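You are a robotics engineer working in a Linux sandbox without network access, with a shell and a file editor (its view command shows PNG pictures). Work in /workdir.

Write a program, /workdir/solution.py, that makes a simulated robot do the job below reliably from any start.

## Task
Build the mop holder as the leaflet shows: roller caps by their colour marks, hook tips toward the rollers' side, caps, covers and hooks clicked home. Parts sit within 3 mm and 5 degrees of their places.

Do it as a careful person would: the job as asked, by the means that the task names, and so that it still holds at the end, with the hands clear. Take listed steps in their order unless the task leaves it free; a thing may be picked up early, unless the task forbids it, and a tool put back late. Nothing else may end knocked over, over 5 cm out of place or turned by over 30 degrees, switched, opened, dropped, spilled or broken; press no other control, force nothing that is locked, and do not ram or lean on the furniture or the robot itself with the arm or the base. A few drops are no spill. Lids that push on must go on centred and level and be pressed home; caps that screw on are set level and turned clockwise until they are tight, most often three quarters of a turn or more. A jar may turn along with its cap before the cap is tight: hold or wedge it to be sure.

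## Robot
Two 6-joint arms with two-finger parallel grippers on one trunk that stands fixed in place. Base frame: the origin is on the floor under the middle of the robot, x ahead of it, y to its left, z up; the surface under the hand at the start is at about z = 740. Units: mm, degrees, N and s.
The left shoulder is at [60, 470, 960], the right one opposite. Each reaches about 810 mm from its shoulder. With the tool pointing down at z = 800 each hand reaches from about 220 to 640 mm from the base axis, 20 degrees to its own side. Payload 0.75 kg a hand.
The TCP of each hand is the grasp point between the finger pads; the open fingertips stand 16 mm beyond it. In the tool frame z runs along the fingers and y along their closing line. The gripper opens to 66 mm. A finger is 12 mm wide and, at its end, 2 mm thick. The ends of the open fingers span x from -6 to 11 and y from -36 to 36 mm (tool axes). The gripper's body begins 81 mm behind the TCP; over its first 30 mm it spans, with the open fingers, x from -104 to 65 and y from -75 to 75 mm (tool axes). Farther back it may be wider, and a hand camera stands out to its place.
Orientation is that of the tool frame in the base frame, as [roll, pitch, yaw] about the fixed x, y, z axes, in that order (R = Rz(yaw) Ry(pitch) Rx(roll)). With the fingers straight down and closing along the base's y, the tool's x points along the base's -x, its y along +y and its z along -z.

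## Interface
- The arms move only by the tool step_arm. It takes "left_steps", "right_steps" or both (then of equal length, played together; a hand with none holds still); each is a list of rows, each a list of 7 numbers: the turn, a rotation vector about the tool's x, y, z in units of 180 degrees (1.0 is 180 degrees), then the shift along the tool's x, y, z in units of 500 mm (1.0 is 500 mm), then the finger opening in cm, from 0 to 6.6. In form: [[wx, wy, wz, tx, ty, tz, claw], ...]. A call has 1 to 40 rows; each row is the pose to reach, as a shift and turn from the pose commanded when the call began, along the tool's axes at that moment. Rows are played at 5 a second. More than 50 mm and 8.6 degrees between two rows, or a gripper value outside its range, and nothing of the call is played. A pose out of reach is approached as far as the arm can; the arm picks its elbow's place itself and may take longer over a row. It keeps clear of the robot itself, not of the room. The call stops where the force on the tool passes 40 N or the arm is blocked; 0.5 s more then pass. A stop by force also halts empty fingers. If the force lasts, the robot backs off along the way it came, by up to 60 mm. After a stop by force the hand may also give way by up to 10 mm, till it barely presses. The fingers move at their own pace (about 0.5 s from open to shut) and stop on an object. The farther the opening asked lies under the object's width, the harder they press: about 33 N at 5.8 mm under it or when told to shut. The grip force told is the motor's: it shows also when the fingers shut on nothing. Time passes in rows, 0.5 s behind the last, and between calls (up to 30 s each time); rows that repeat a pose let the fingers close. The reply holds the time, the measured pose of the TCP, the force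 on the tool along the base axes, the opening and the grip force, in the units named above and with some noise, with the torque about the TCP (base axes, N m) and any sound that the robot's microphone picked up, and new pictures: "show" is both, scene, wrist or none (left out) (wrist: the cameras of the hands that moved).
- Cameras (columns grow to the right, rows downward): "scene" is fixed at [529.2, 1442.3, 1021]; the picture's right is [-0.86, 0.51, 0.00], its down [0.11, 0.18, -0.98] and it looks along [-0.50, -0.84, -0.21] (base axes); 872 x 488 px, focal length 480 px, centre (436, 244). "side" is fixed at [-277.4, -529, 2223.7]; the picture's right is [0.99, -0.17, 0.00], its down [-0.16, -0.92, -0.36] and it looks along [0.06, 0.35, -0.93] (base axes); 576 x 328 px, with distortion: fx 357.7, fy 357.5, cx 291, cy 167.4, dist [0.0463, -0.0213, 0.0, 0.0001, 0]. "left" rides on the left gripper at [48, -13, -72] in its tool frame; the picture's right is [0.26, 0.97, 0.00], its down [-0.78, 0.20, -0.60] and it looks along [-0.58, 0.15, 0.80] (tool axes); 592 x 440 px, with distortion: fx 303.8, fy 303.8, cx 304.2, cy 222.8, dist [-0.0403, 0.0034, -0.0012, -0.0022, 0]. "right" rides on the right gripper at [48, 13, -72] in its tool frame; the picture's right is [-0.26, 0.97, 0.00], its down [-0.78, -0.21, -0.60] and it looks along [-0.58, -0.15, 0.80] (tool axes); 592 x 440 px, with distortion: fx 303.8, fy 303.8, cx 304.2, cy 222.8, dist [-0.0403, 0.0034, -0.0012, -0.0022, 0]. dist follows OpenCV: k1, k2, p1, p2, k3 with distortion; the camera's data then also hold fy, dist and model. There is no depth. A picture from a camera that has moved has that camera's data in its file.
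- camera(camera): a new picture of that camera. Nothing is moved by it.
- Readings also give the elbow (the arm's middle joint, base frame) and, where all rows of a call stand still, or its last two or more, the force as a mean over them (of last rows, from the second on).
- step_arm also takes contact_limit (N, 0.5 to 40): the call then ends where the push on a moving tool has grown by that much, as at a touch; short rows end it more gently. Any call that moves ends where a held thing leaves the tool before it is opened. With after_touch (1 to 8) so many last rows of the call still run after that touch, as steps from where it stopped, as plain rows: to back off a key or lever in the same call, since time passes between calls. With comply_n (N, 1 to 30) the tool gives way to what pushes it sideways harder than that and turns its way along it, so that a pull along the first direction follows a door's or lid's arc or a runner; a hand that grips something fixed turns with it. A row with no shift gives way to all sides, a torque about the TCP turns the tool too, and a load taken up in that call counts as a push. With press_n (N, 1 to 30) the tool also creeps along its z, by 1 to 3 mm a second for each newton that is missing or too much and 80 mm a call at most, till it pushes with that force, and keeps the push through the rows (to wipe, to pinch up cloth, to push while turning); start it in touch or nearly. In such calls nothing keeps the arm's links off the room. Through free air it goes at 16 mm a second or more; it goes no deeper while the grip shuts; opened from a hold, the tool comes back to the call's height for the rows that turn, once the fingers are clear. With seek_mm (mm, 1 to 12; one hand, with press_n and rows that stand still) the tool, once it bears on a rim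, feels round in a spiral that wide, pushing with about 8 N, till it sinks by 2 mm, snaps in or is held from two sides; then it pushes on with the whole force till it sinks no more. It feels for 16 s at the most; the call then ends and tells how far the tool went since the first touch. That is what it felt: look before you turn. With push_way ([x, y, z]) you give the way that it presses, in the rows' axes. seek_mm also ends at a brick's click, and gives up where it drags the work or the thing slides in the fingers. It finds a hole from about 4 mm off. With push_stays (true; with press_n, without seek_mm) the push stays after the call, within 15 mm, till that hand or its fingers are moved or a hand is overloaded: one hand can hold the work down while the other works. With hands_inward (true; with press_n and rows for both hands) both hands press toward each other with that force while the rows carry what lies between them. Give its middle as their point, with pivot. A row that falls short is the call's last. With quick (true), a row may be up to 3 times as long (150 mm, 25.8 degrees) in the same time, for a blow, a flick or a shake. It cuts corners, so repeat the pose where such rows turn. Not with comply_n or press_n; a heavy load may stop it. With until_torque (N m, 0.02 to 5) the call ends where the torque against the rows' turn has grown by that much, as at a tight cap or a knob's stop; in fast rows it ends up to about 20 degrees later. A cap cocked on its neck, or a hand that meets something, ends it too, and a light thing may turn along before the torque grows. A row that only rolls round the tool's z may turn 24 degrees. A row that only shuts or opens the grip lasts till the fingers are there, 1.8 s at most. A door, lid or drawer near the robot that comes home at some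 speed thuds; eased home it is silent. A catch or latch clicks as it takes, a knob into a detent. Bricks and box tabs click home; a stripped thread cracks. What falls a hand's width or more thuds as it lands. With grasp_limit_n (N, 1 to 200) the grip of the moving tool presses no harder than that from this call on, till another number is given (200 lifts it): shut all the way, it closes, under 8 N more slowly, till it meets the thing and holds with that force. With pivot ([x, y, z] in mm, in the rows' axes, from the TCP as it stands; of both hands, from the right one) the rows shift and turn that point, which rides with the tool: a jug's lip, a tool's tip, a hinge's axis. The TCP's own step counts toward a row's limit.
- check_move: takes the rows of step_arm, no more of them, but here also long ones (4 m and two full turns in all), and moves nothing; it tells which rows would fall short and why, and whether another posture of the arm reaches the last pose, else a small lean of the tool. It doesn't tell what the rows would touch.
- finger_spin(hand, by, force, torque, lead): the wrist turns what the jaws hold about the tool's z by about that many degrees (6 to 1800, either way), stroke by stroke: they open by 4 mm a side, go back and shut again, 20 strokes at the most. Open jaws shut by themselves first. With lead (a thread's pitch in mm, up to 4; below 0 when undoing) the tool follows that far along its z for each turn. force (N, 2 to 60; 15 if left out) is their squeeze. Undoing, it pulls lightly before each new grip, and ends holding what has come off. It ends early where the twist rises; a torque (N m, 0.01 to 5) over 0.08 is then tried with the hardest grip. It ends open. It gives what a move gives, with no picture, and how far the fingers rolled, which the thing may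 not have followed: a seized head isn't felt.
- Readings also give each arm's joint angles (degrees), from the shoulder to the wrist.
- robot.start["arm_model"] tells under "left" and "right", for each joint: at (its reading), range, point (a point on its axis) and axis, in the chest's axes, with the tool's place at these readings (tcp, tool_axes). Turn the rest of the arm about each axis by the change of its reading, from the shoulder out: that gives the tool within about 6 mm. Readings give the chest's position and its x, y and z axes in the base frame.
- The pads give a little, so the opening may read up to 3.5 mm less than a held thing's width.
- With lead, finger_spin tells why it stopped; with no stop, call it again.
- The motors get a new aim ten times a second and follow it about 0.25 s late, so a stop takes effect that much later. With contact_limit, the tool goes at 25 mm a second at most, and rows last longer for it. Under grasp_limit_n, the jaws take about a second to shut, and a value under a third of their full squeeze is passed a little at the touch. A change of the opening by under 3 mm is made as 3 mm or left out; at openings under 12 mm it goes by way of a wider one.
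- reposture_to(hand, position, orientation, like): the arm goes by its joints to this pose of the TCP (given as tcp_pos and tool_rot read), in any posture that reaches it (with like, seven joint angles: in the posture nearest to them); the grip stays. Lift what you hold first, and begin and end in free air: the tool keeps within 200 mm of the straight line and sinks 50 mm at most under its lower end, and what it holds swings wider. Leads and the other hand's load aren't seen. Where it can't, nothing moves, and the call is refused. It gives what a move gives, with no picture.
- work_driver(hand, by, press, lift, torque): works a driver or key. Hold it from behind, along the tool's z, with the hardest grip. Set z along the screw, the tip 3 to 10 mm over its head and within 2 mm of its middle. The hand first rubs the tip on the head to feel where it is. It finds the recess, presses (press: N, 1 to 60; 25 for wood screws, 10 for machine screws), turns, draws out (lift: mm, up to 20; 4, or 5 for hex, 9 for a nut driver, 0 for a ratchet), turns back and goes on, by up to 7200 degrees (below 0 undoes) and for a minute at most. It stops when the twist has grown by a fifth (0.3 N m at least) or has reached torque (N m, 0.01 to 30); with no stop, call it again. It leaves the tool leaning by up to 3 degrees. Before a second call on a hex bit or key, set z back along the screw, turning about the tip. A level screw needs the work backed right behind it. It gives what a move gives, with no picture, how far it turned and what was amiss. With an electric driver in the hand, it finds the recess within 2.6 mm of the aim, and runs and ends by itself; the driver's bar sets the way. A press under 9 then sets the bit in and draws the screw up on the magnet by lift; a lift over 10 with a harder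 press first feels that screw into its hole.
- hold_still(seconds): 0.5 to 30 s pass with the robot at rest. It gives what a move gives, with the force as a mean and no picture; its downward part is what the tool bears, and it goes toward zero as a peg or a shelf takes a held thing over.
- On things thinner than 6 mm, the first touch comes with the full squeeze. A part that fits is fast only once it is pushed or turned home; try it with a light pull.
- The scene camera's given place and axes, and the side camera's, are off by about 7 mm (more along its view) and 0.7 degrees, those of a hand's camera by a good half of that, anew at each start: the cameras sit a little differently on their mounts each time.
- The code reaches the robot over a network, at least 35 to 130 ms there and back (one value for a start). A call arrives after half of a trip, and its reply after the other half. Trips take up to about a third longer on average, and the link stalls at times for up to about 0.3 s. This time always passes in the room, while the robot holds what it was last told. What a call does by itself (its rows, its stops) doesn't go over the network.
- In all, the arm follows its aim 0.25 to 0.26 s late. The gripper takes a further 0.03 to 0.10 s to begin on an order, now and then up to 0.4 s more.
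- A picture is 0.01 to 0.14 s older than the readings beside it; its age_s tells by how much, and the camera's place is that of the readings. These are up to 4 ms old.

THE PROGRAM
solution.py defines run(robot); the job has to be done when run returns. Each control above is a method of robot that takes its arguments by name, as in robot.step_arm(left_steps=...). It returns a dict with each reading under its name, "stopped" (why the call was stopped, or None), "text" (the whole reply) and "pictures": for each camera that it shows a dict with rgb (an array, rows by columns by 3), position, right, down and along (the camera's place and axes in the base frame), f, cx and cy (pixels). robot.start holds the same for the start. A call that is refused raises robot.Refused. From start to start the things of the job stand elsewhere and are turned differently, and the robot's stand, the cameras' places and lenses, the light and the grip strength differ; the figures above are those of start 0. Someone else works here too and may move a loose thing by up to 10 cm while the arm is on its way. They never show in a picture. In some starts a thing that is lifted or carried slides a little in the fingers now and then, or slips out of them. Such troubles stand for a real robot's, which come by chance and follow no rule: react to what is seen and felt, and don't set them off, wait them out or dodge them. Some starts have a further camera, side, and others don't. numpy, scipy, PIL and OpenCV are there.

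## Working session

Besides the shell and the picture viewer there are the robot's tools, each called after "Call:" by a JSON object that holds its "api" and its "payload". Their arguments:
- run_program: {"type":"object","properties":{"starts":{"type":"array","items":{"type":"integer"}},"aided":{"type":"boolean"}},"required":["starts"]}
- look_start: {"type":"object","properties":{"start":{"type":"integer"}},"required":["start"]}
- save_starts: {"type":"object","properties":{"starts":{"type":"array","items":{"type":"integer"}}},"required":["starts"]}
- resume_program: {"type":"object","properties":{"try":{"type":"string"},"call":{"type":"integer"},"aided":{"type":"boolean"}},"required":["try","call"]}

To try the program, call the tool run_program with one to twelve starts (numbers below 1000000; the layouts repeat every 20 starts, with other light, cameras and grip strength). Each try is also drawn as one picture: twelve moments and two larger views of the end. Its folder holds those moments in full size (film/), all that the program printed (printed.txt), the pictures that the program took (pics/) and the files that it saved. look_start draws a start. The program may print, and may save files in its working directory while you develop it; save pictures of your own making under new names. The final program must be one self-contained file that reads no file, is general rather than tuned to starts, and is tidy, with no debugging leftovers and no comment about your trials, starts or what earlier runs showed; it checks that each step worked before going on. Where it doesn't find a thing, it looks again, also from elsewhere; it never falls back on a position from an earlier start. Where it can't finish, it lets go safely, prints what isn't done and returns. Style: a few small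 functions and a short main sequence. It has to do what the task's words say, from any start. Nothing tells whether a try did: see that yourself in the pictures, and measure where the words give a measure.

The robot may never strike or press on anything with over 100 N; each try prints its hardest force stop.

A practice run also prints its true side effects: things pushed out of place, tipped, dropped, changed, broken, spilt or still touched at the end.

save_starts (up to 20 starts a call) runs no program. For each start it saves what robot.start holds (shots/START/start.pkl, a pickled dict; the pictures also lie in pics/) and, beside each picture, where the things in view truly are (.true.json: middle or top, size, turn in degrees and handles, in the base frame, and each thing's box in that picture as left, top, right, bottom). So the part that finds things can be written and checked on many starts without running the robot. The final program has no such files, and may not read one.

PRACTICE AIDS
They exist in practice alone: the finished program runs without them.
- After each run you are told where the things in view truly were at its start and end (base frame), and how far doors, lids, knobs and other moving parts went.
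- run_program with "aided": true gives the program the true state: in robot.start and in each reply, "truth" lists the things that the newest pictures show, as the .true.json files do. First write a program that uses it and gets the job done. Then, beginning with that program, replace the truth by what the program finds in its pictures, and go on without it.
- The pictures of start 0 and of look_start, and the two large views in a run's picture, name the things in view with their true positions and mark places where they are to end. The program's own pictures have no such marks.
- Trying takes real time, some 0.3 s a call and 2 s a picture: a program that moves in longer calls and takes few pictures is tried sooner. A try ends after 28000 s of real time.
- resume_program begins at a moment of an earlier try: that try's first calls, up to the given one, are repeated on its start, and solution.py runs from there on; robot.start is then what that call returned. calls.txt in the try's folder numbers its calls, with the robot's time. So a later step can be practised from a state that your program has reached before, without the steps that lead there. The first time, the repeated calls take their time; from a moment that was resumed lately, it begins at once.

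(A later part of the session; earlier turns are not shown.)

View /workdir/v/a.png

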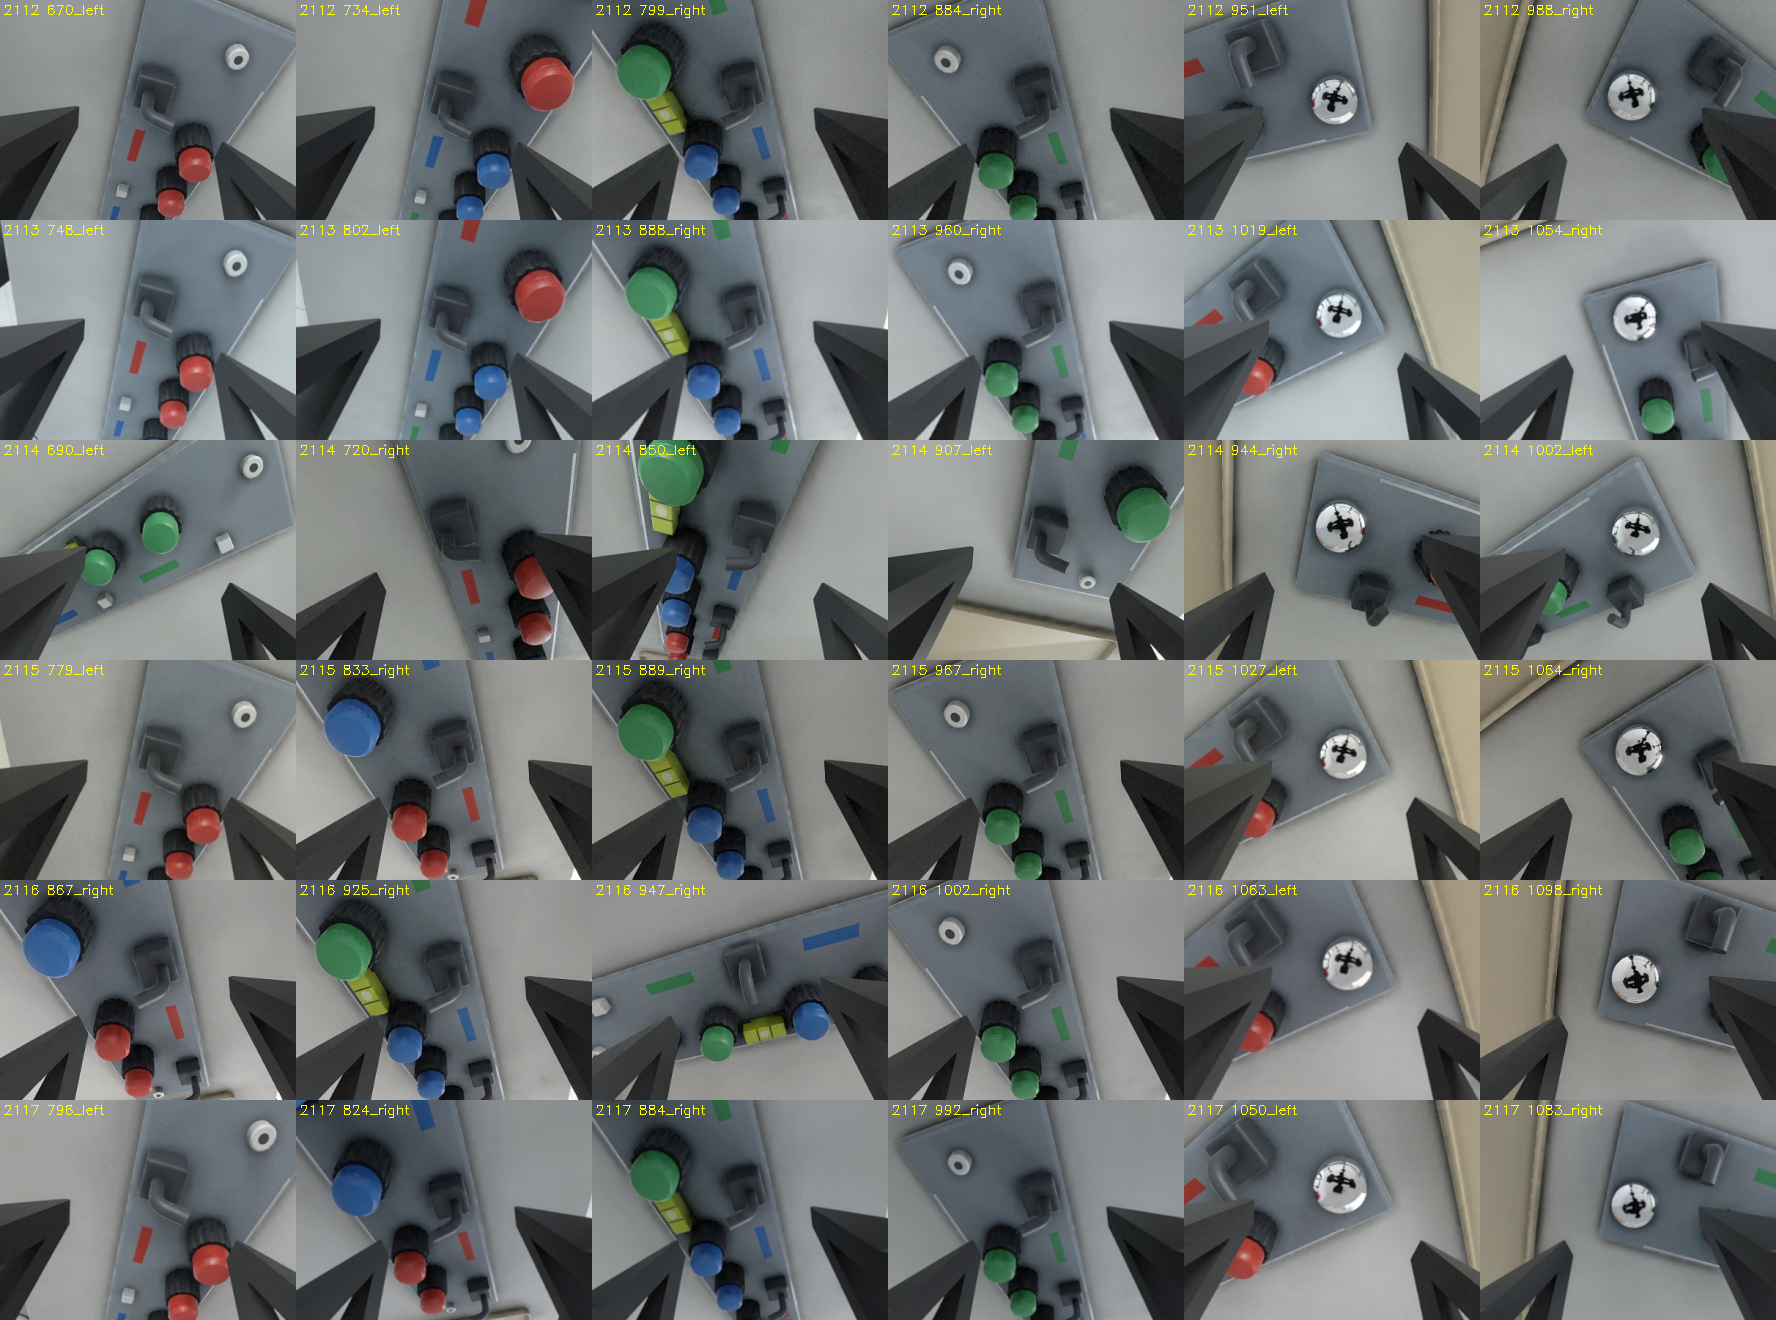

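View /workdir/v/b.png

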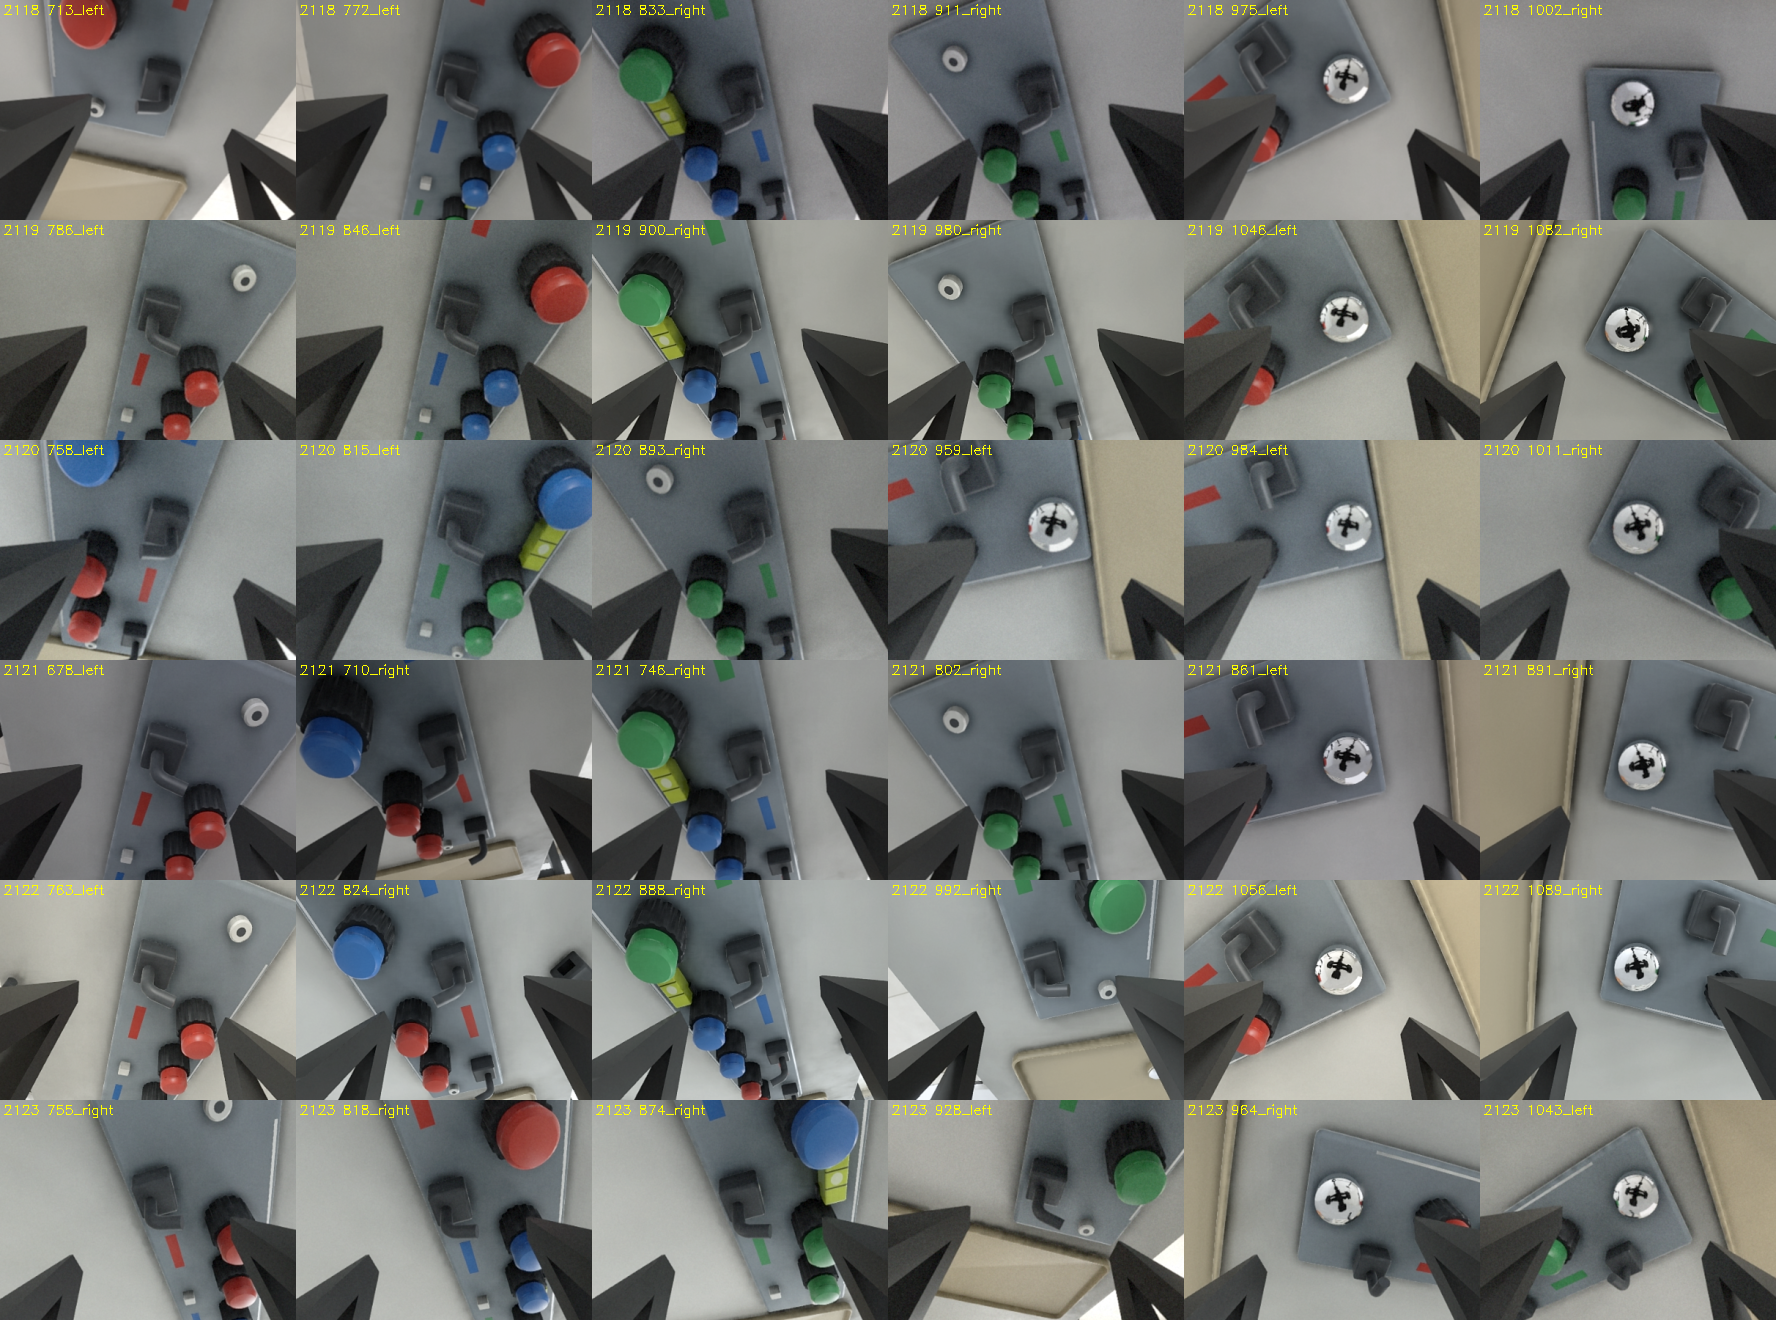

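View /workdir/runs/052_start2120/film.png

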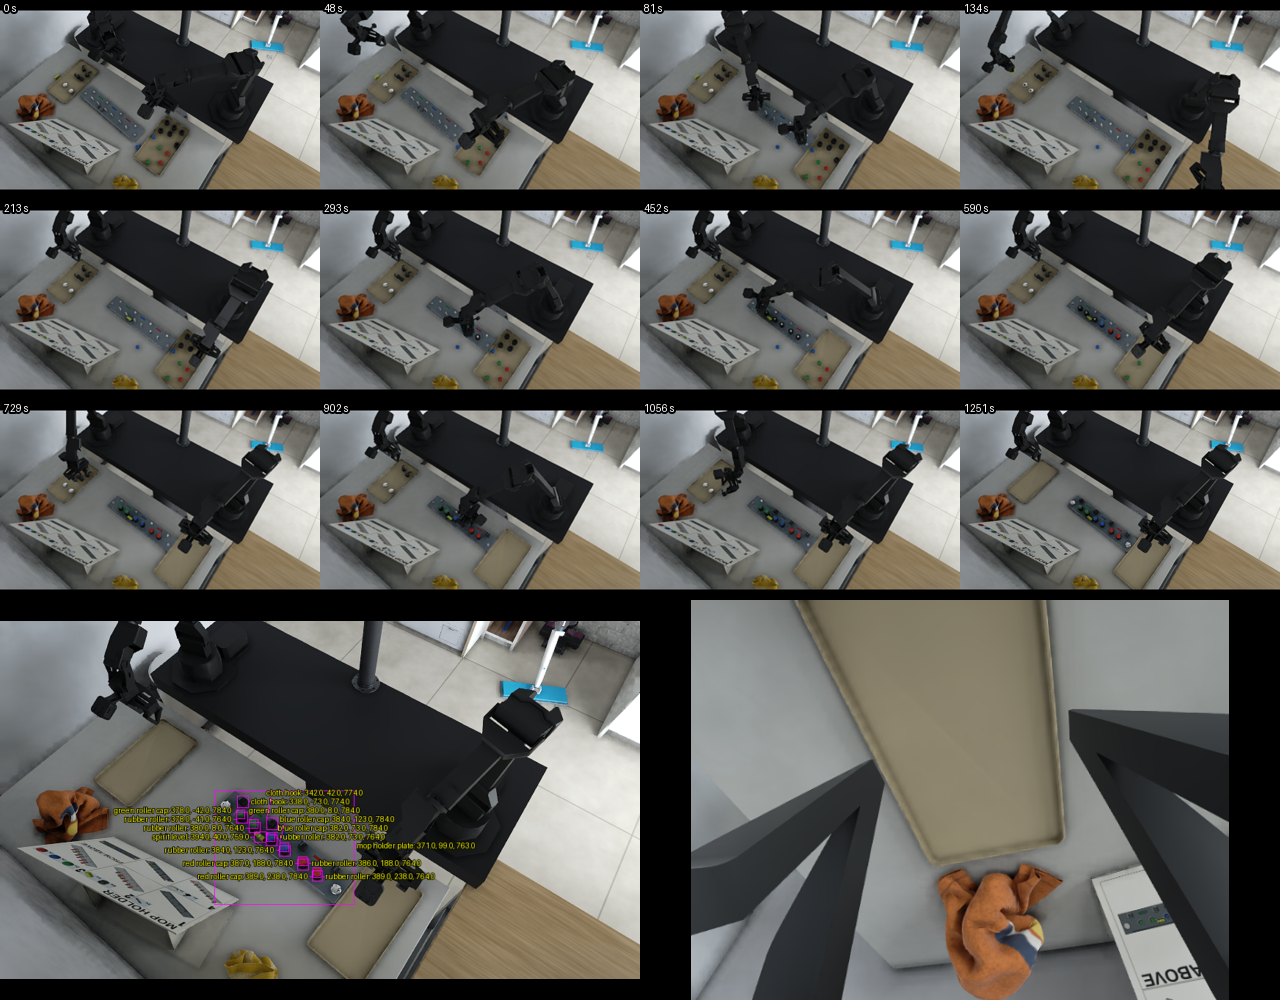

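```bash
cd /workdir && cat solution.py | sed -n 1,520p
```

```text
"""Builds the mop holder: level, rollers, roller caps, hooks and covers, in the leaflet's order.

The hand cameras fit models of the plate and the parts to the edges in their pictures; the same fits teach the
program each arm's errors. Every part is looked at before it is gripped, again in the fingers over its seat, then
lowered by feel and, if it is a push fit, pressed till it is heard to click. Units are mm, degrees and N.
"""
from contextlib import suppress
from functools import lru_cache
from itertools import combinations, cycle, product

import cv2
import numpy as np
from numpy.linalg import inv, norm
from scipy.spatial.transform import Rotation

# ---------------------------------------------------------------- geometry

TABLE, TRAY_FLOOR, PLATE_TOP = 740.0, 744.0, 752.0


def frame(rot=np.eye(3), pos=(0, 0, 0)):
    m = np.eye(4)
    m[:3, :3], m[:3, 3] = rot, pos
    return m


def shift(x, y, z):
    return frame(pos=(x, y, z))


def turn(axis, degrees):
    c, s = np.cos(np.radians(degrees)), np.sin(np.radians(degrees))
    i, j = (axis + 1) % 3, (axis + 2) % 3
    m = np.eye(4)
    m[i, i], m[i, j], m[j, i], m[j, j] = c, -s, s, c
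    return m


def flat(x, y, z, yaw=0.0):
    return shift(x, y, z) @ turn(2, yaw)


def yaw_of(m):
    return np.degrees(np.arctan2(m[1, 0], m[0, 0]))


def wrap(degrees):
    return (degrees + 180) % 360 - 180


def twist(x):
    """The frame for a shift (mm) and a rotation vector (degrees)."""
    return frame(cv2.Rodrigues(np.radians(x[3:]))[0], x[:3])


def untwist(m):
    return np.r_[m[:3, 3], Rotation.from_matrix(m[:3, :3]).as_rotvec(degrees=True)]


def apply(m, points):
    return np.asarray(points, float) @ m[:3, :3].T + m[:3, 3]


def spread(*sigmas):
    return np.diag(np.square(sigmas, dtype=float))


def axes_cov(pose, *sigmas):
    """Errors given along and about the outer axes, as a covariance in the pose's own."""
    axes = np.kron(np.eye(2), pose[:3, :3])
    return axes.T @ spread(*sigmas) @ axes


# ---------------------------------------------------------------- shapes
# A shape is a list of convex solids, each a look and its corner points.

BRIGHT, DARK = (.33, .34, .33), (-.33, -.34, -.33)
LOOKS = dict(white=[BRIGHT] * 2, black=[DARK] * 2, chrome=[BRIGHT, DARK], slate=[(-1.1, -.1, .85), (-.2, -.2, -.2)],
             red=[(1, -.5, -.5)] * 2, green=[(-1, 1, -.15)] * 2, blue=[(-.8, -.2, 1)] * 2, lime=[(.4, .6, -1)] * 2)
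TOPS = dict(dome=LOOKS['white'], lid=LOOKS['slate'])  # these also show against the solid that they top


def lathe(u, v, *rings):
    a = np.linspace(0, 2 * np.pi, 28, endpoint=False)
    return np.vstack([np.c_[u + r * np.cos(a), v + r * np.sin(a), np.full(len(a), z)] for r, z in rings])


def block(u, v, *layers):
    return np.array([(u + i * a / 2, v + j * b / 2, z) for a, b, z in layers for i in (-1, 1) for j in (-1, 1)])


def moved(m, shape):
    return [(look, apply(m, points)) for look, points in shape]


AXLES = [(u, 12) for u in (-140, -90, -25, 25, 90, 140)]
STUDS = [(u, -28) for u in (-172.5, -57.5, 57.5, 172.5)]
BOSSES = [(-205, 12), (205, 12)]
CRADLE = (57.5, 24)
CAP_TOP = 15.2
MARKS = dict(red=(-115, -28), blue=(0, -28), green=(115, -28))
PLATE = ([(colour, block(*at, (36, 8, .1))) for colour, at in MARKS.items()]
         + [('white', block(0, 41.15, (390, 2, .1)))]
         + [('white', lathe(*at, (5.05, 0), (5.05, 23.9), (4.6, 24.4))) for at in AXLES]
         + [('white', lathe(*at, (3.55, 24.4), (3.55, 32.3), (2.85, 33))) for at in AXLES]
         + [('white', block(*at, (9.7, 9.7, 0), (9.7, 9.7, 9.5), (8.7, 8.7, 10))) for at in STUDS]
         + [('white', lathe(*at, (6, 0), (6, 7), (5.5, 7.5))) for at in BOSSES]
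         + [('black', block(CRADLE[0] + u, CRADLE[1] + v, (a, b, 0), (a, b, 4))) for s in (-1, 1)
            for u, v, a, b in ((17.6 * s, 0, 2, 17.2), (14 * s, 7.6, 9, 2), (14 * s, -7.6, 9, 2))])


def stem():
    """The hook's bent stem, as short tubes between rings."""
    bends = [shift(0, 4.2, 30.5) @ turn(0, -angle) @ shift(0, -7.1, 0) for angle in (0, 36, 71.5)]
    rings = [apply(m, lathe(0, 0, (3.05, 0))) for m in [shift(0, -2.9, 14), *bends, bends[-1] @ shift(0, 0, 10.8)]]
    return [('slate', np.vstack(pair)) for pair in zip(rings, rings[1:])]


SHAPES = dict(
    roller=[('slate', lathe(0, 0, (13.87, 0), (13.87, 23.7)))],
    level=[('lime', block(0, 0, (31.6, 11.7, 0), (31.6, 11.7, 14.3)))],
    hook=[('slate', block(0, 0, (20, 20, 0), (20.9, 20.9, .8), (20.9, 20.9, 14.3), (20, 20, 15.1)))] + stem(),
    cover=[('chrome', lathe(0, 0, (14.05, 10.9), (9.8, 13.8), (4.2, 16)))],
    **{colour: [(colour, lathe(0, 0, (10.4, 0), (10.85, 1), (10.85, 13.2), (9.6, CAP_TOP)))] for colour in MARKS})
HULLS = dict(SHAPES, stray=[(None, lathe(0, 0, (12, 0), (12, 28)))],
             hook=SHAPES['hook'][:1] + [('lid', block(0, 0, (20.9, 20.9, 14.3), (20, 20, 15.1)))] + stem(),
             cover=[('white', lathe(0, 0, (14, 0), (14, 10.9))), ('dome', SHAPES['cover'][0][1])])
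WIDTHS = dict(roller=27.8, level=11.8, hook=21, cover=28, red=21.7, blue=21.7, green=21.7)
MIDDLES = dict(roller=12.5, level=9, hook=8, cover=7, red=8, blue=8, green=8)

PAD_X, TIP_Z = 3.7, 17.0
TIP = np.array([PAD_X, 0, TIP_Z])
FINGER = np.array([(8.7, .1, 17.1), (-1.3, .1, 17.1), (8.7, 1.9, 17.1), (-1.3, 1.9, 17.1),
                   (20, 4.4, -30), (-17.5, 4.4, -30), (18.3, 21.7, -30), (-17.5, 21.7, -30)])
KNUCKLE = np.array([(x, y, z) for x, z in ((19, -30), (29, -42), (32, -55), (-20, -30), (-20, -60)) for y in (3, 30)])


def fingers(opening, solid=FINGER):
    return [('black', (solid + [0, opening / 2, 0]) * [1, side, 1]) for side in (-1, 1)]


class Part:
    def __init__(self, kind, pose):
        self.kind, self.pose, self.sure = kind, pose, True

    def middle(self):
        return apply(self.pose, (0, 0, 8))

    def points(self):
        return apply(self.pose, np.vstack([points for _, points in HULLS[self.kind]]))


class Dropped(Exception):
    """A part has left the fingers."""


class Stuck(Exception):
    """The job can't go on."""


# ---------------------------------------------------------------- pictures

def colours(tint):
    """Masks for the colours, from the logarithms of red and of blue over green."""
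    red, blue = tint[..., 0], tint[..., 1]
    return dict(red=(red > .45) & (blue > -red / 2), green=(red < -.3) & (blue < -.1), blue=blue - red > .55,
                lime=(blue < -.55) & (abs(red + .08) < .12), khaki=(abs(blue + .26) < .15) & (abs(red - .09) < .1))


class View:
    """One picture of a hand's camera."""

    def __init__(self, picture):
        self.rgb = picture['rgb']
        self.smooth = cv2.GaussianBlur(self.rgb.astype(np.float32), (0, 0), .7)
        self.tint = np.log((self.smooth[..., ::2] + 8) / (self.smooth[..., 1:2] + 8))
        self.f, self.centre = picture['f'], np.array([picture['cx'], picture['cy']])
        self.dist = np.array(picture.get('dist', np.zeros(5)))
        self.size = np.array(self.rgb.shape[1::-1])
        self.hidden = np.zeros(self.rgb.shape[:2], bool)

    def camera(self):
        return self.arm.pose(self.q) @ self.arm.mount

    def ground(self, uv, z):
        """The points at height z that these pixels show."""
        camera = self.camera()
        rays = self.ray(uv) @ camera[:3, :3].T
        return camera[:3, 3] + rays * (z - camera[2, 3]) / np.minimum(rays[..., 2:], -.05)

    def patches(self, mask, z):
        """The patches of a mask as rectangles on a level plane: middle, length, width and heading."""
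        for contour in cv2.findContours(mask.astype(np.uint8), cv2.RETR_EXTERNAL, cv2.CHAIN_APPROX_SIMPLE)[0]:
            if cv2.contourArea(contour) > 20:
                middle, (a, b), angle = cv2.minAreaRect(self.ground(contour[:, 0], z)[:, :2].astype(np.float32))
                yield np.array(middle), max(a, b), min(a, b), angle + 90 * (a < b)

    def pixels(self, n):
        x, y = n[..., 0], n[..., 1]
        k1, k2, p1, p2 = self.dist[:4]
        r = x * x + y * y
        k = 1 + k1 * r + k2 * r * r
        return np.stack([x * k + 2 * p1 * x * y + p2 * (r + 2 * x * x),
                         y * k + p1 * (r + 2 * y * y) + 2 * p2 * x * y], -1) * self.f + self.centre

    def project(self, points):
        return self.pixels(np.clip(points[..., :2] / np.maximum(points[..., 2:], 1), -2.5, 2.5))

    def ray(self, uv):
        n = aim = (np.asarray(uv, float) - self.centre) / self.f
        for _ in range(5):
            n = n + aim - (self.pixels(n) - self.centre) / self.f
        return np.concatenate([n, np.ones_like(n[..., :1])], -1)

    def cover(self, pose, shape, margin=0):
        """The pixels that a shape takes up, given its pose in the camera's frame."""
        mask = np.zeros(self.hidden.shape, np.uint8)
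        for _, points in shape:
            rim = self.rim(pose, points, 8)
            if rim is not None and len(rim[0]) > 2:
                polygon = [np.round(rim[1]).astype(np.int32)]
                cv2.fillPoly(mask, polygon, 1)
                if margin:
                    cv2.polylines(mask, polygon, True, 1, 2 * margin)
        return mask > 0

    def rim(self, pose, points, step):
        """Samples of a convex solid's outline: its points, their pixels and outward normals."""
        seen = apply(pose, points)
        if seen[:, 2].min() < 3:
            return None
        n = seen[:, :2] / seen[:, 2:]
        if (n.min(0) > (1.15, .85)).any() or (n.max(0) < (-1.15, -.85)).any():
            return None
        a = cv2.convexHull(n.astype(np.float32), returnPoints=False)[:, 0]
        b = np.roll(a, -1)
        edge = n[b] - n[a]
        length = norm(edge, axis=1) + 1e-9
        ends = np.r_[0, np.cumsum(length)]
        s = np.arange(step / 2, ends[-1] * self.f, step) / self.f
        k = np.searchsorted(ends, s) - 1
        t = ((s - ends[k]) / length[k])[:, None]
        a, b = a[k], b[k]
        w = t / seen[b, 2:] / (t / seen[b, 2:] + (1 - t) / seen[a, 2:])
        return (points[a] * (1 - w) + points[b] * w, self.pixels(np.clip(n[a] + edge[k] * t, -1.3, 1.3)),
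                edge[k, ::-1] * [1, -1] / length[k, None])

    def outline(self, pose, shape, hidden, step=4):
        """The outline samples of a shape that can be seen, with the colour weights of their edges."""
        rims = [(look, rim) for look, points in shape
                if (rim := self.rim(pose, points, step)) is not None and len(rim[0]) > 2]
        out = [(np.zeros((0, 3)), np.zeros((0, 2)), np.zeros((0, 2)), np.zeros((0, 2, 3)))]
        owners = np.zeros(hidden.shape, np.uint8)
        polygons = [[np.round(rim[1]).astype(np.int32)] for _, rim in rims]
        first, last = owners, owners.copy()
        for k in range(len(rims)):
            cv2.fillPoly(last, polygons[k], k + 1)
            cv2.fillPoly(first, polygons[-1 - k], len(rims) - k)
        for k, (look, (points, uv, normal)) in enumerate(rims):
            if look is None:
                continue
            ok = (uv > 3).all(1) & (uv < self.size - 4).all(1)
            for reach in (0, 2):
                x, y = np.clip(np.round(uv + reach * normal).astype(int), 0, self.size - 1).T
                ok &= ~hidden[y, x] & (last[y, x] <= k + 1) & (np.isin(first[y, x], (0, k + 1)) | (look in TOPS))
            out.append((points[ok], uv[ok], normal[ok], np.tile({**LOOKS, **TOPS}[look], (ok.sum(), 1, 1))))
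        return [np.concatenate(column) for column in zip(*out)]

    def edges(self, uv, normal, weights, reach):
        """For each sample, how far outward the best edge lies and how strong it is."""
        s = np.arange(-reach - 1, reach + 1.01, .5)
        at = (uv[:, None] + normal[:, None] * s[None, :, None]).astype(np.float32)
        line = cv2.remap(self.smooth, at[..., 0], at[..., 1], cv2.INTER_LINEAR, borderMode=cv2.BORDER_REPLICATE)
        fall, s = np.einsum('ijk,ilk->ijl', line[:, :-2] - line[:, 2:], weights).max(2), s[1:-1]
        k = np.argmax((fall * np.exp(-.5 * (s / reach) ** 2))[:, 1:-1], 1) + 1
        a, b, c = (fall[np.arange(len(k)), k + i] for i in (-1, 0, 1))
        return s[k] + .5 * np.clip(.5 * (a - c) / np.minimum(a - 2 * b + c, -1e-3), -1, 1), b

    def fit(self, pose, shape, cov, reaches=(12, 8, 5, 3, 2), hidden=None, step=4):
        """Draws a shape's outline onto the picture's edges, from a pose known as well as cov says."""
        hidden = self.hidden if hidden is None else hidden
        fit, prior = Fit(pose), inv(cov)
        for reach in reaches:
            points, uv, normal, weights = self.outline(fit.pose, shape, hidden, step)
            if len(uv) < 8:
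                return Fit(pose)
            gap, strength = self.edges(uv, normal, weights, reach)
            seen = apply(fit.pose, points)
            slope = np.c_[normal, -(normal * seen[:, :2]).sum(1) / seen[:, 2]] * self.f / seen[:, 2:]
            slope = slope @ fit.pose[:3, :3]
            jac = np.c_[slope, np.radians(np.cross(points, slope))]
            so_far, x = untwist(inv(pose) @ fit.pose), np.zeros(6)
            for width in reach * np.array([1, .7, .5, .35, .3, .3]):
                trust = np.clip(strength / 5, 0, 1) ** 2 / (1 + ((gap - jac @ x) / width) ** 2) ** 2
                fit.info = jac.T @ (jac * trust[:, None])
                x = np.linalg.solve(fit.info + prior, jac.T @ (trust * gap) - prior @ so_far)
            fit.pose = fit.pose @ twist(x)
            good = (strength > 2.5) & (abs(gap - jac @ x) < np.hypot(1.1, .55 * self.f / seen[:, 2]))
            fit.hits, fit.share = good.sum(), good.mean()
        return fit


class Fit:
    """A fitted pose, the information on it, and the number and share of outline samples that met an edge."""

    def __init__(self, pose):
        self.pose, self.info, self.hits, self.share = pose, np.zeros((6, 6)), 0, 0.0

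    def merit(self):
        return self.hits * self.share


# ---------------------------------------------------------------- kinematics

SHOULDERS = dict(left=np.array([60, 470, 960.]), right=np.array([60, -470, 960.]))
JOINT_AXES = (2, 1, 1, 2, 1, 2)
LINKS = [shift(0, 0, 0), shift(59.5, 0, 300), shift(0, 0, 200), shift(0, 0, 100), shift(0, 0, 199.8), shift(0, 0, 0)]
STIFFNESS = np.array([3.6, 3.6, 3.6, 2.3, 2.3, 1])
SLACK = np.array([.12, .15, .3, .2, .2, .15])
LOWEST, HIGHEST = np.array([-120, -60, 30, -120, 15, -170]), np.array([120, 67, 165, 120, 120, 170])


def forward(side, q):
    m = shift(*SHOULDERS[side])
    for axis, angle, link in zip(JOINT_AXES, q, LINKS):
        m = m @ turn(axis, angle) @ link
    return m


def inverse(side, m):
    wrist = m[:3, 3] - 199.8 * m[:3, 2] - SHOULDERS[side]
    upper, crank = np.hypot(59.5, 300), np.arctan2(59.5, 300)
    bend = np.arccos(np.clip((wrist @ wrist - upper ** 2 - 300 ** 2) / (600 * upper), -1, 1))
    lift = np.arctan2(norm(wrist[:2]), wrist[2]) - np.arctan2(300 * np.sin(bend), upper + 300 * np.cos(bend))
    q = np.degrees([np.arctan2(wrist[1], wrist[0]), lift - crank, bend + crank])
    w = (turn(2, q[0]) @ turn(1, q[1] + q[2]))[:3, :3].T @ m[:3, :3]
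    return np.r_[q, np.degrees([np.arctan2(w[1, 2], w[0, 2]), np.arccos(np.clip(w[2, 2], -1, 1)),
                                np.arctan2(w[2, 1], -w[2, 0])])]


def hand_at(point, yaw, lean=0.0):
    """The hand's pose with the middle of its fingertips at a point; it leans toward the heading yaw."""
    return flat(*point, yaw) @ turn(1, 180 - lean) @ shift(*-TIP)


def heading_of(hand):
    return wrap(yaw_of(hand @ turn(2, 90)) - 90)


def lean_of(hand):
    return np.degrees(np.arctan2(-hand[2, 0], -hand[2, 2]))


def tip(hand):
    return apply(hand, TIP)


def above(pose, mm):
    return shift(0, 0, mm) @ pose


def jacobian(side, q):
    """The TCP's shift (mm) and turn (degrees) for a degree of each joint."""
    m = forward(side, q)
    steps = np.array([untwist(inv(m) @ forward(side, q + .01 * unit)) / .01 for unit in np.eye(6)])
    return (steps.reshape(6, 2, 3) @ m[:3, :3].T).reshape(6, 6).T


def dead_band(q):
    """How far each joint rests beyond its command after a rising and after a falling move."""
    reach = 306 * np.sin(np.radians(q[1] + 11.2)) + 300 * np.sin(np.radians(q[1] + q[2]))
    return (np.array([-.15, reach / 1150, -.15, -.15, -.15, -.2]),
            np.array([.15, .63 + reach / 240, .55, .15, .25, .2]))


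def between(a, b, step=20):
    """Poses along the straight way from a to b, without a."""
    way = untwist(inv(a) @ b)
    n = int(max(norm(way[:3]) / step, norm(way[3:]) / 7)) + 1
    return [a @ twist(way * k / n) for k in range(1, n + 1)]


class Arm:
    """One arm, moved in true coordinates: its joint errors, camera mount and friction are allowed for."""

    ERRORS = [1, 1, 1, 2, 2, 2] + [.2, .2, .2, .5, .5, .3] + [.7, .7, .7, .3, .3, .3] + [2]

    def __init__(self, robot, side):
        self.robot, self.side, self.claw, self.clicks = robot, side, 66.0, 0
        self.sign = np.sign(SHOULDERS[side][1])
        self.errors = np.zeros(len(self.ERRORS))
        self.note(robot.start)
        self.command, self.bias, self.sense, self.load = self.read.copy(), np.zeros(6), np.zeros(6), None
        picture = robot.start['pictures'][side]
        given = frame(np.c_[picture['right'], picture['down'], picture['along']], picture['position'])
        self.mount = twist(untwist(inv(self.read) @ given))
        self.cast = np.median(View(picture).tint, (0, 1))
        self.resync()

    def note(self, reply):
        self.reply, self.width = reply, reply[self.side + '_gripper_width']
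        self.clicks += 'snap' in str(reply.get('heard'))
        rot = Rotation.from_euler('xyz', reply[self.side + '_tool_rot'], degrees=True)
        self.read = frame(rot.as_matrix(), reply[self.side + '_tcp_pos'])
        self.q = inverse(self.side, self.read)

    def joint_errors(self, q, errors):
        return errors[:6] + errors[6:12] * np.sin(np.radians(q - [0, 35, 80, 0, 60, 0]))

    def pose(self, q=None, errors=None):
        """Where the hand truly is at these joint readings."""
        q, errors = self.q if q is None else q, self.errors if errors is None else errors
        return shift(0, 0, errors[18]) @ forward(self.side, q + self.joint_errors(q, errors)) @ twist(errors[12:18])

    def joints(self, pose):
        """The joint readings at which the hand truly has this pose."""
        true = inverse(self.side, shift(0, 0, -self.errors[18]) @ pose @ inv(twist(self.errors[12:18])))
        return true - self.joint_errors(true - self.errors[:6], self.errors)

    def play(self, commands, claw=None, **options):
        """Sends commanded poses as rows, forty to a call."""
        self.claw = self.claw if claw is None else float(np.clip(claw, 0, 66))
        poses = []
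        for command in commands:
            poses += between((poses or [self.command])[-1], command, 46)
        for k in range(0, len(poses), 40):
            steps = [untwist(inv(self.command) @ pose) for pose in poses[k:k + 40]]
            rows = [[*(s[3:] / 180), *(s[:3] / 500), self.claw / 10] for s in steps]
            self.note(self.robot.step_arm(**{self.side + '_steps': rows}, **options))
            self.command = poses[k:k + 40][-1]
            if stopped := self.reply['stopped'] or 'out of reach' in self.reply['text']:
                self.resync()
            if self.load and self.width < WIDTHS[self.load.kind] - 5:
                self.load = None
                raise Dropped
            if stopped:
                return False
        return True

    def resync(self):
        """Gives the arm an absolute command for later steps to start from; at the edge of its reach it draws back."""
        for _ in range(4):
            self.command = forward(self.side, self.q - np.mean(dead_band(self.q), 0) - self.bias)
            self.sense, angles = np.zeros(6), Rotation.from_matrix(self.command[:3, :3]).as_euler('xyz', degrees=True)
            with suppress(self.robot.Refused):
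                return self.note(self.robot.reposture_to(
                    hand=self.side, position=self.command[:3, 3].tolist(), orientation=angles.tolist(),
                    like=self.reply[self.side + '_joint angles']))
            self.note(self.robot.step_arm(**{self.side + '_steps': [[0, 0, 0, 0, 0, -12 / 500, self.claw / 10]]}))
        raise Stuck('an arm could not be brought back within its reach')

    def room(self, pose):
        """By how many degrees the joints stay within their useful range at this pose."""
        q = self.joints(pose)
        return min((q - LOWEST).min(), (HIGHEST - q).min())

    def follow(self, path, claw=None, **options):
        """Leads the joints along a path of readings, each commanded to the edge of its dead band."""
        commands, last, sense = [], self.q, np.zeros(6)
        lag = self.q - inverse(self.side, self.command) - self.bias
        for q in path:
            rising, falling = dead_band(q)
            moves = abs(q - last) > .015
            sense = np.where(moves, np.sign(q - last), sense)
            lag = np.where(sense > 0, rising, np.where(sense < 0, falling, lag))
            commands.append(forward(self.side, q - lag - self.bias))
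            last = np.where(moves, q, last)
        before, self.sense = self.q, np.where(sense, sense, self.sense)
        if not self.play(commands, claw, **options):
            return False
        went = (sense != 0) & (abs(self.q - before) > .15)
        self.bias = np.clip(self.bias + went * .5 * np.clip(self.q - path[-1], -1, 1), -2, 2)
        return True

    def glide(self, goal, step=20, claw=None):
        """Moves the hand along a straight line."""
        return self.go(between(self.pose(), goal, step), claw)

    def arc(self, a, b):
        """Poses from a to b for long ways: the fingertips go straight, and the hand turns as the joints do."""
        qa, qb = self.joints(a), self.joints(b)
        n = int(max(norm(tip(b) - tip(a)) / 35, norm((qb - qa)[3:] - [0, 0, (qb - qa)[0]]) / 6.5, 1)) + 1
        poses = [self.pose(qa + (qb - qa) * k / n) for k in range(n + 1)]
        return [shift(*tip(a) + (tip(b) - tip(a)) * k / n - tip(pose)) @ pose for k, pose in enumerate(poses)]

    def go(self, poses, claw=None):
        return self.follow([self.joints(pose) for pose in poses], claw)

    def settle(self, goal, side, height, angle, point=TIP):
        """Corrects the hand, three times at most, till a point of it and its attitude are within these limits."""
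        def miss(q):
            pose = self.pose(q)
            rot = Rotation.from_matrix(goal[:3, :3] @ pose[:3, :3].T).as_rotvec(degrees=True)
            return np.r_[apply(goal, point) - apply(pose, point), rot] / [side, side, height, angle, angle, angle]
        for _ in range(3):
            e = miss(self.q)
            if max(norm(e[:2]), abs(e[2]), norm(e[3:])) < 1:
                break
            jac = np.array([(e - miss(self.q + .01 * unit)) / .01 for unit in np.eye(6)]).T
            step = np.linalg.solve(jac.T @ jac + np.diag([3, 3, 1, .1, .1, .1]) * min(1, 4 / norm(e) ** 2), jac.T @ e)
            if not self.follow([self.q + step / max(1, abs(step).max() / 3)]):
                break

    def inch(self, point, step):
        """Moves a point of the hand a short step by shoulder and wrist; the other joints rest in their slack."""
        at = apply(self.pose(), point)
        jac = np.array([apply(self.pose(self.q + .01 * unit), point) - at for unit in np.eye(6)]).T / .01
        turns = np.zeros(6)
        turns[[1, 3, 4]] = np.linalg.solve(jac[:, [1, 3, 4]], step)
        if turns[1] < .05:
            turns[[1, 3, 4]] = 0, *np.linalg.solve(jac[:2, 3:5], step[:2])
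        sense, command = np.sign(turns) * (abs(turns) > .05), inverse(self.side, self.command)
        if sense[1]:
            command[1] = max(command[1], (self.q - dead_band(self.q)[0] - self.bias)[1] - .3)
        turns, self.sense = turns * abs(sense) + (sense - self.sense) * SLACK, sense
        self.play([forward(self.side, command + turns)])

    def wiggle(self, degrees):
        """Leads the fingertips once round a small circle with the wrist."""
        middle = inverse(self.side, self.command)
```

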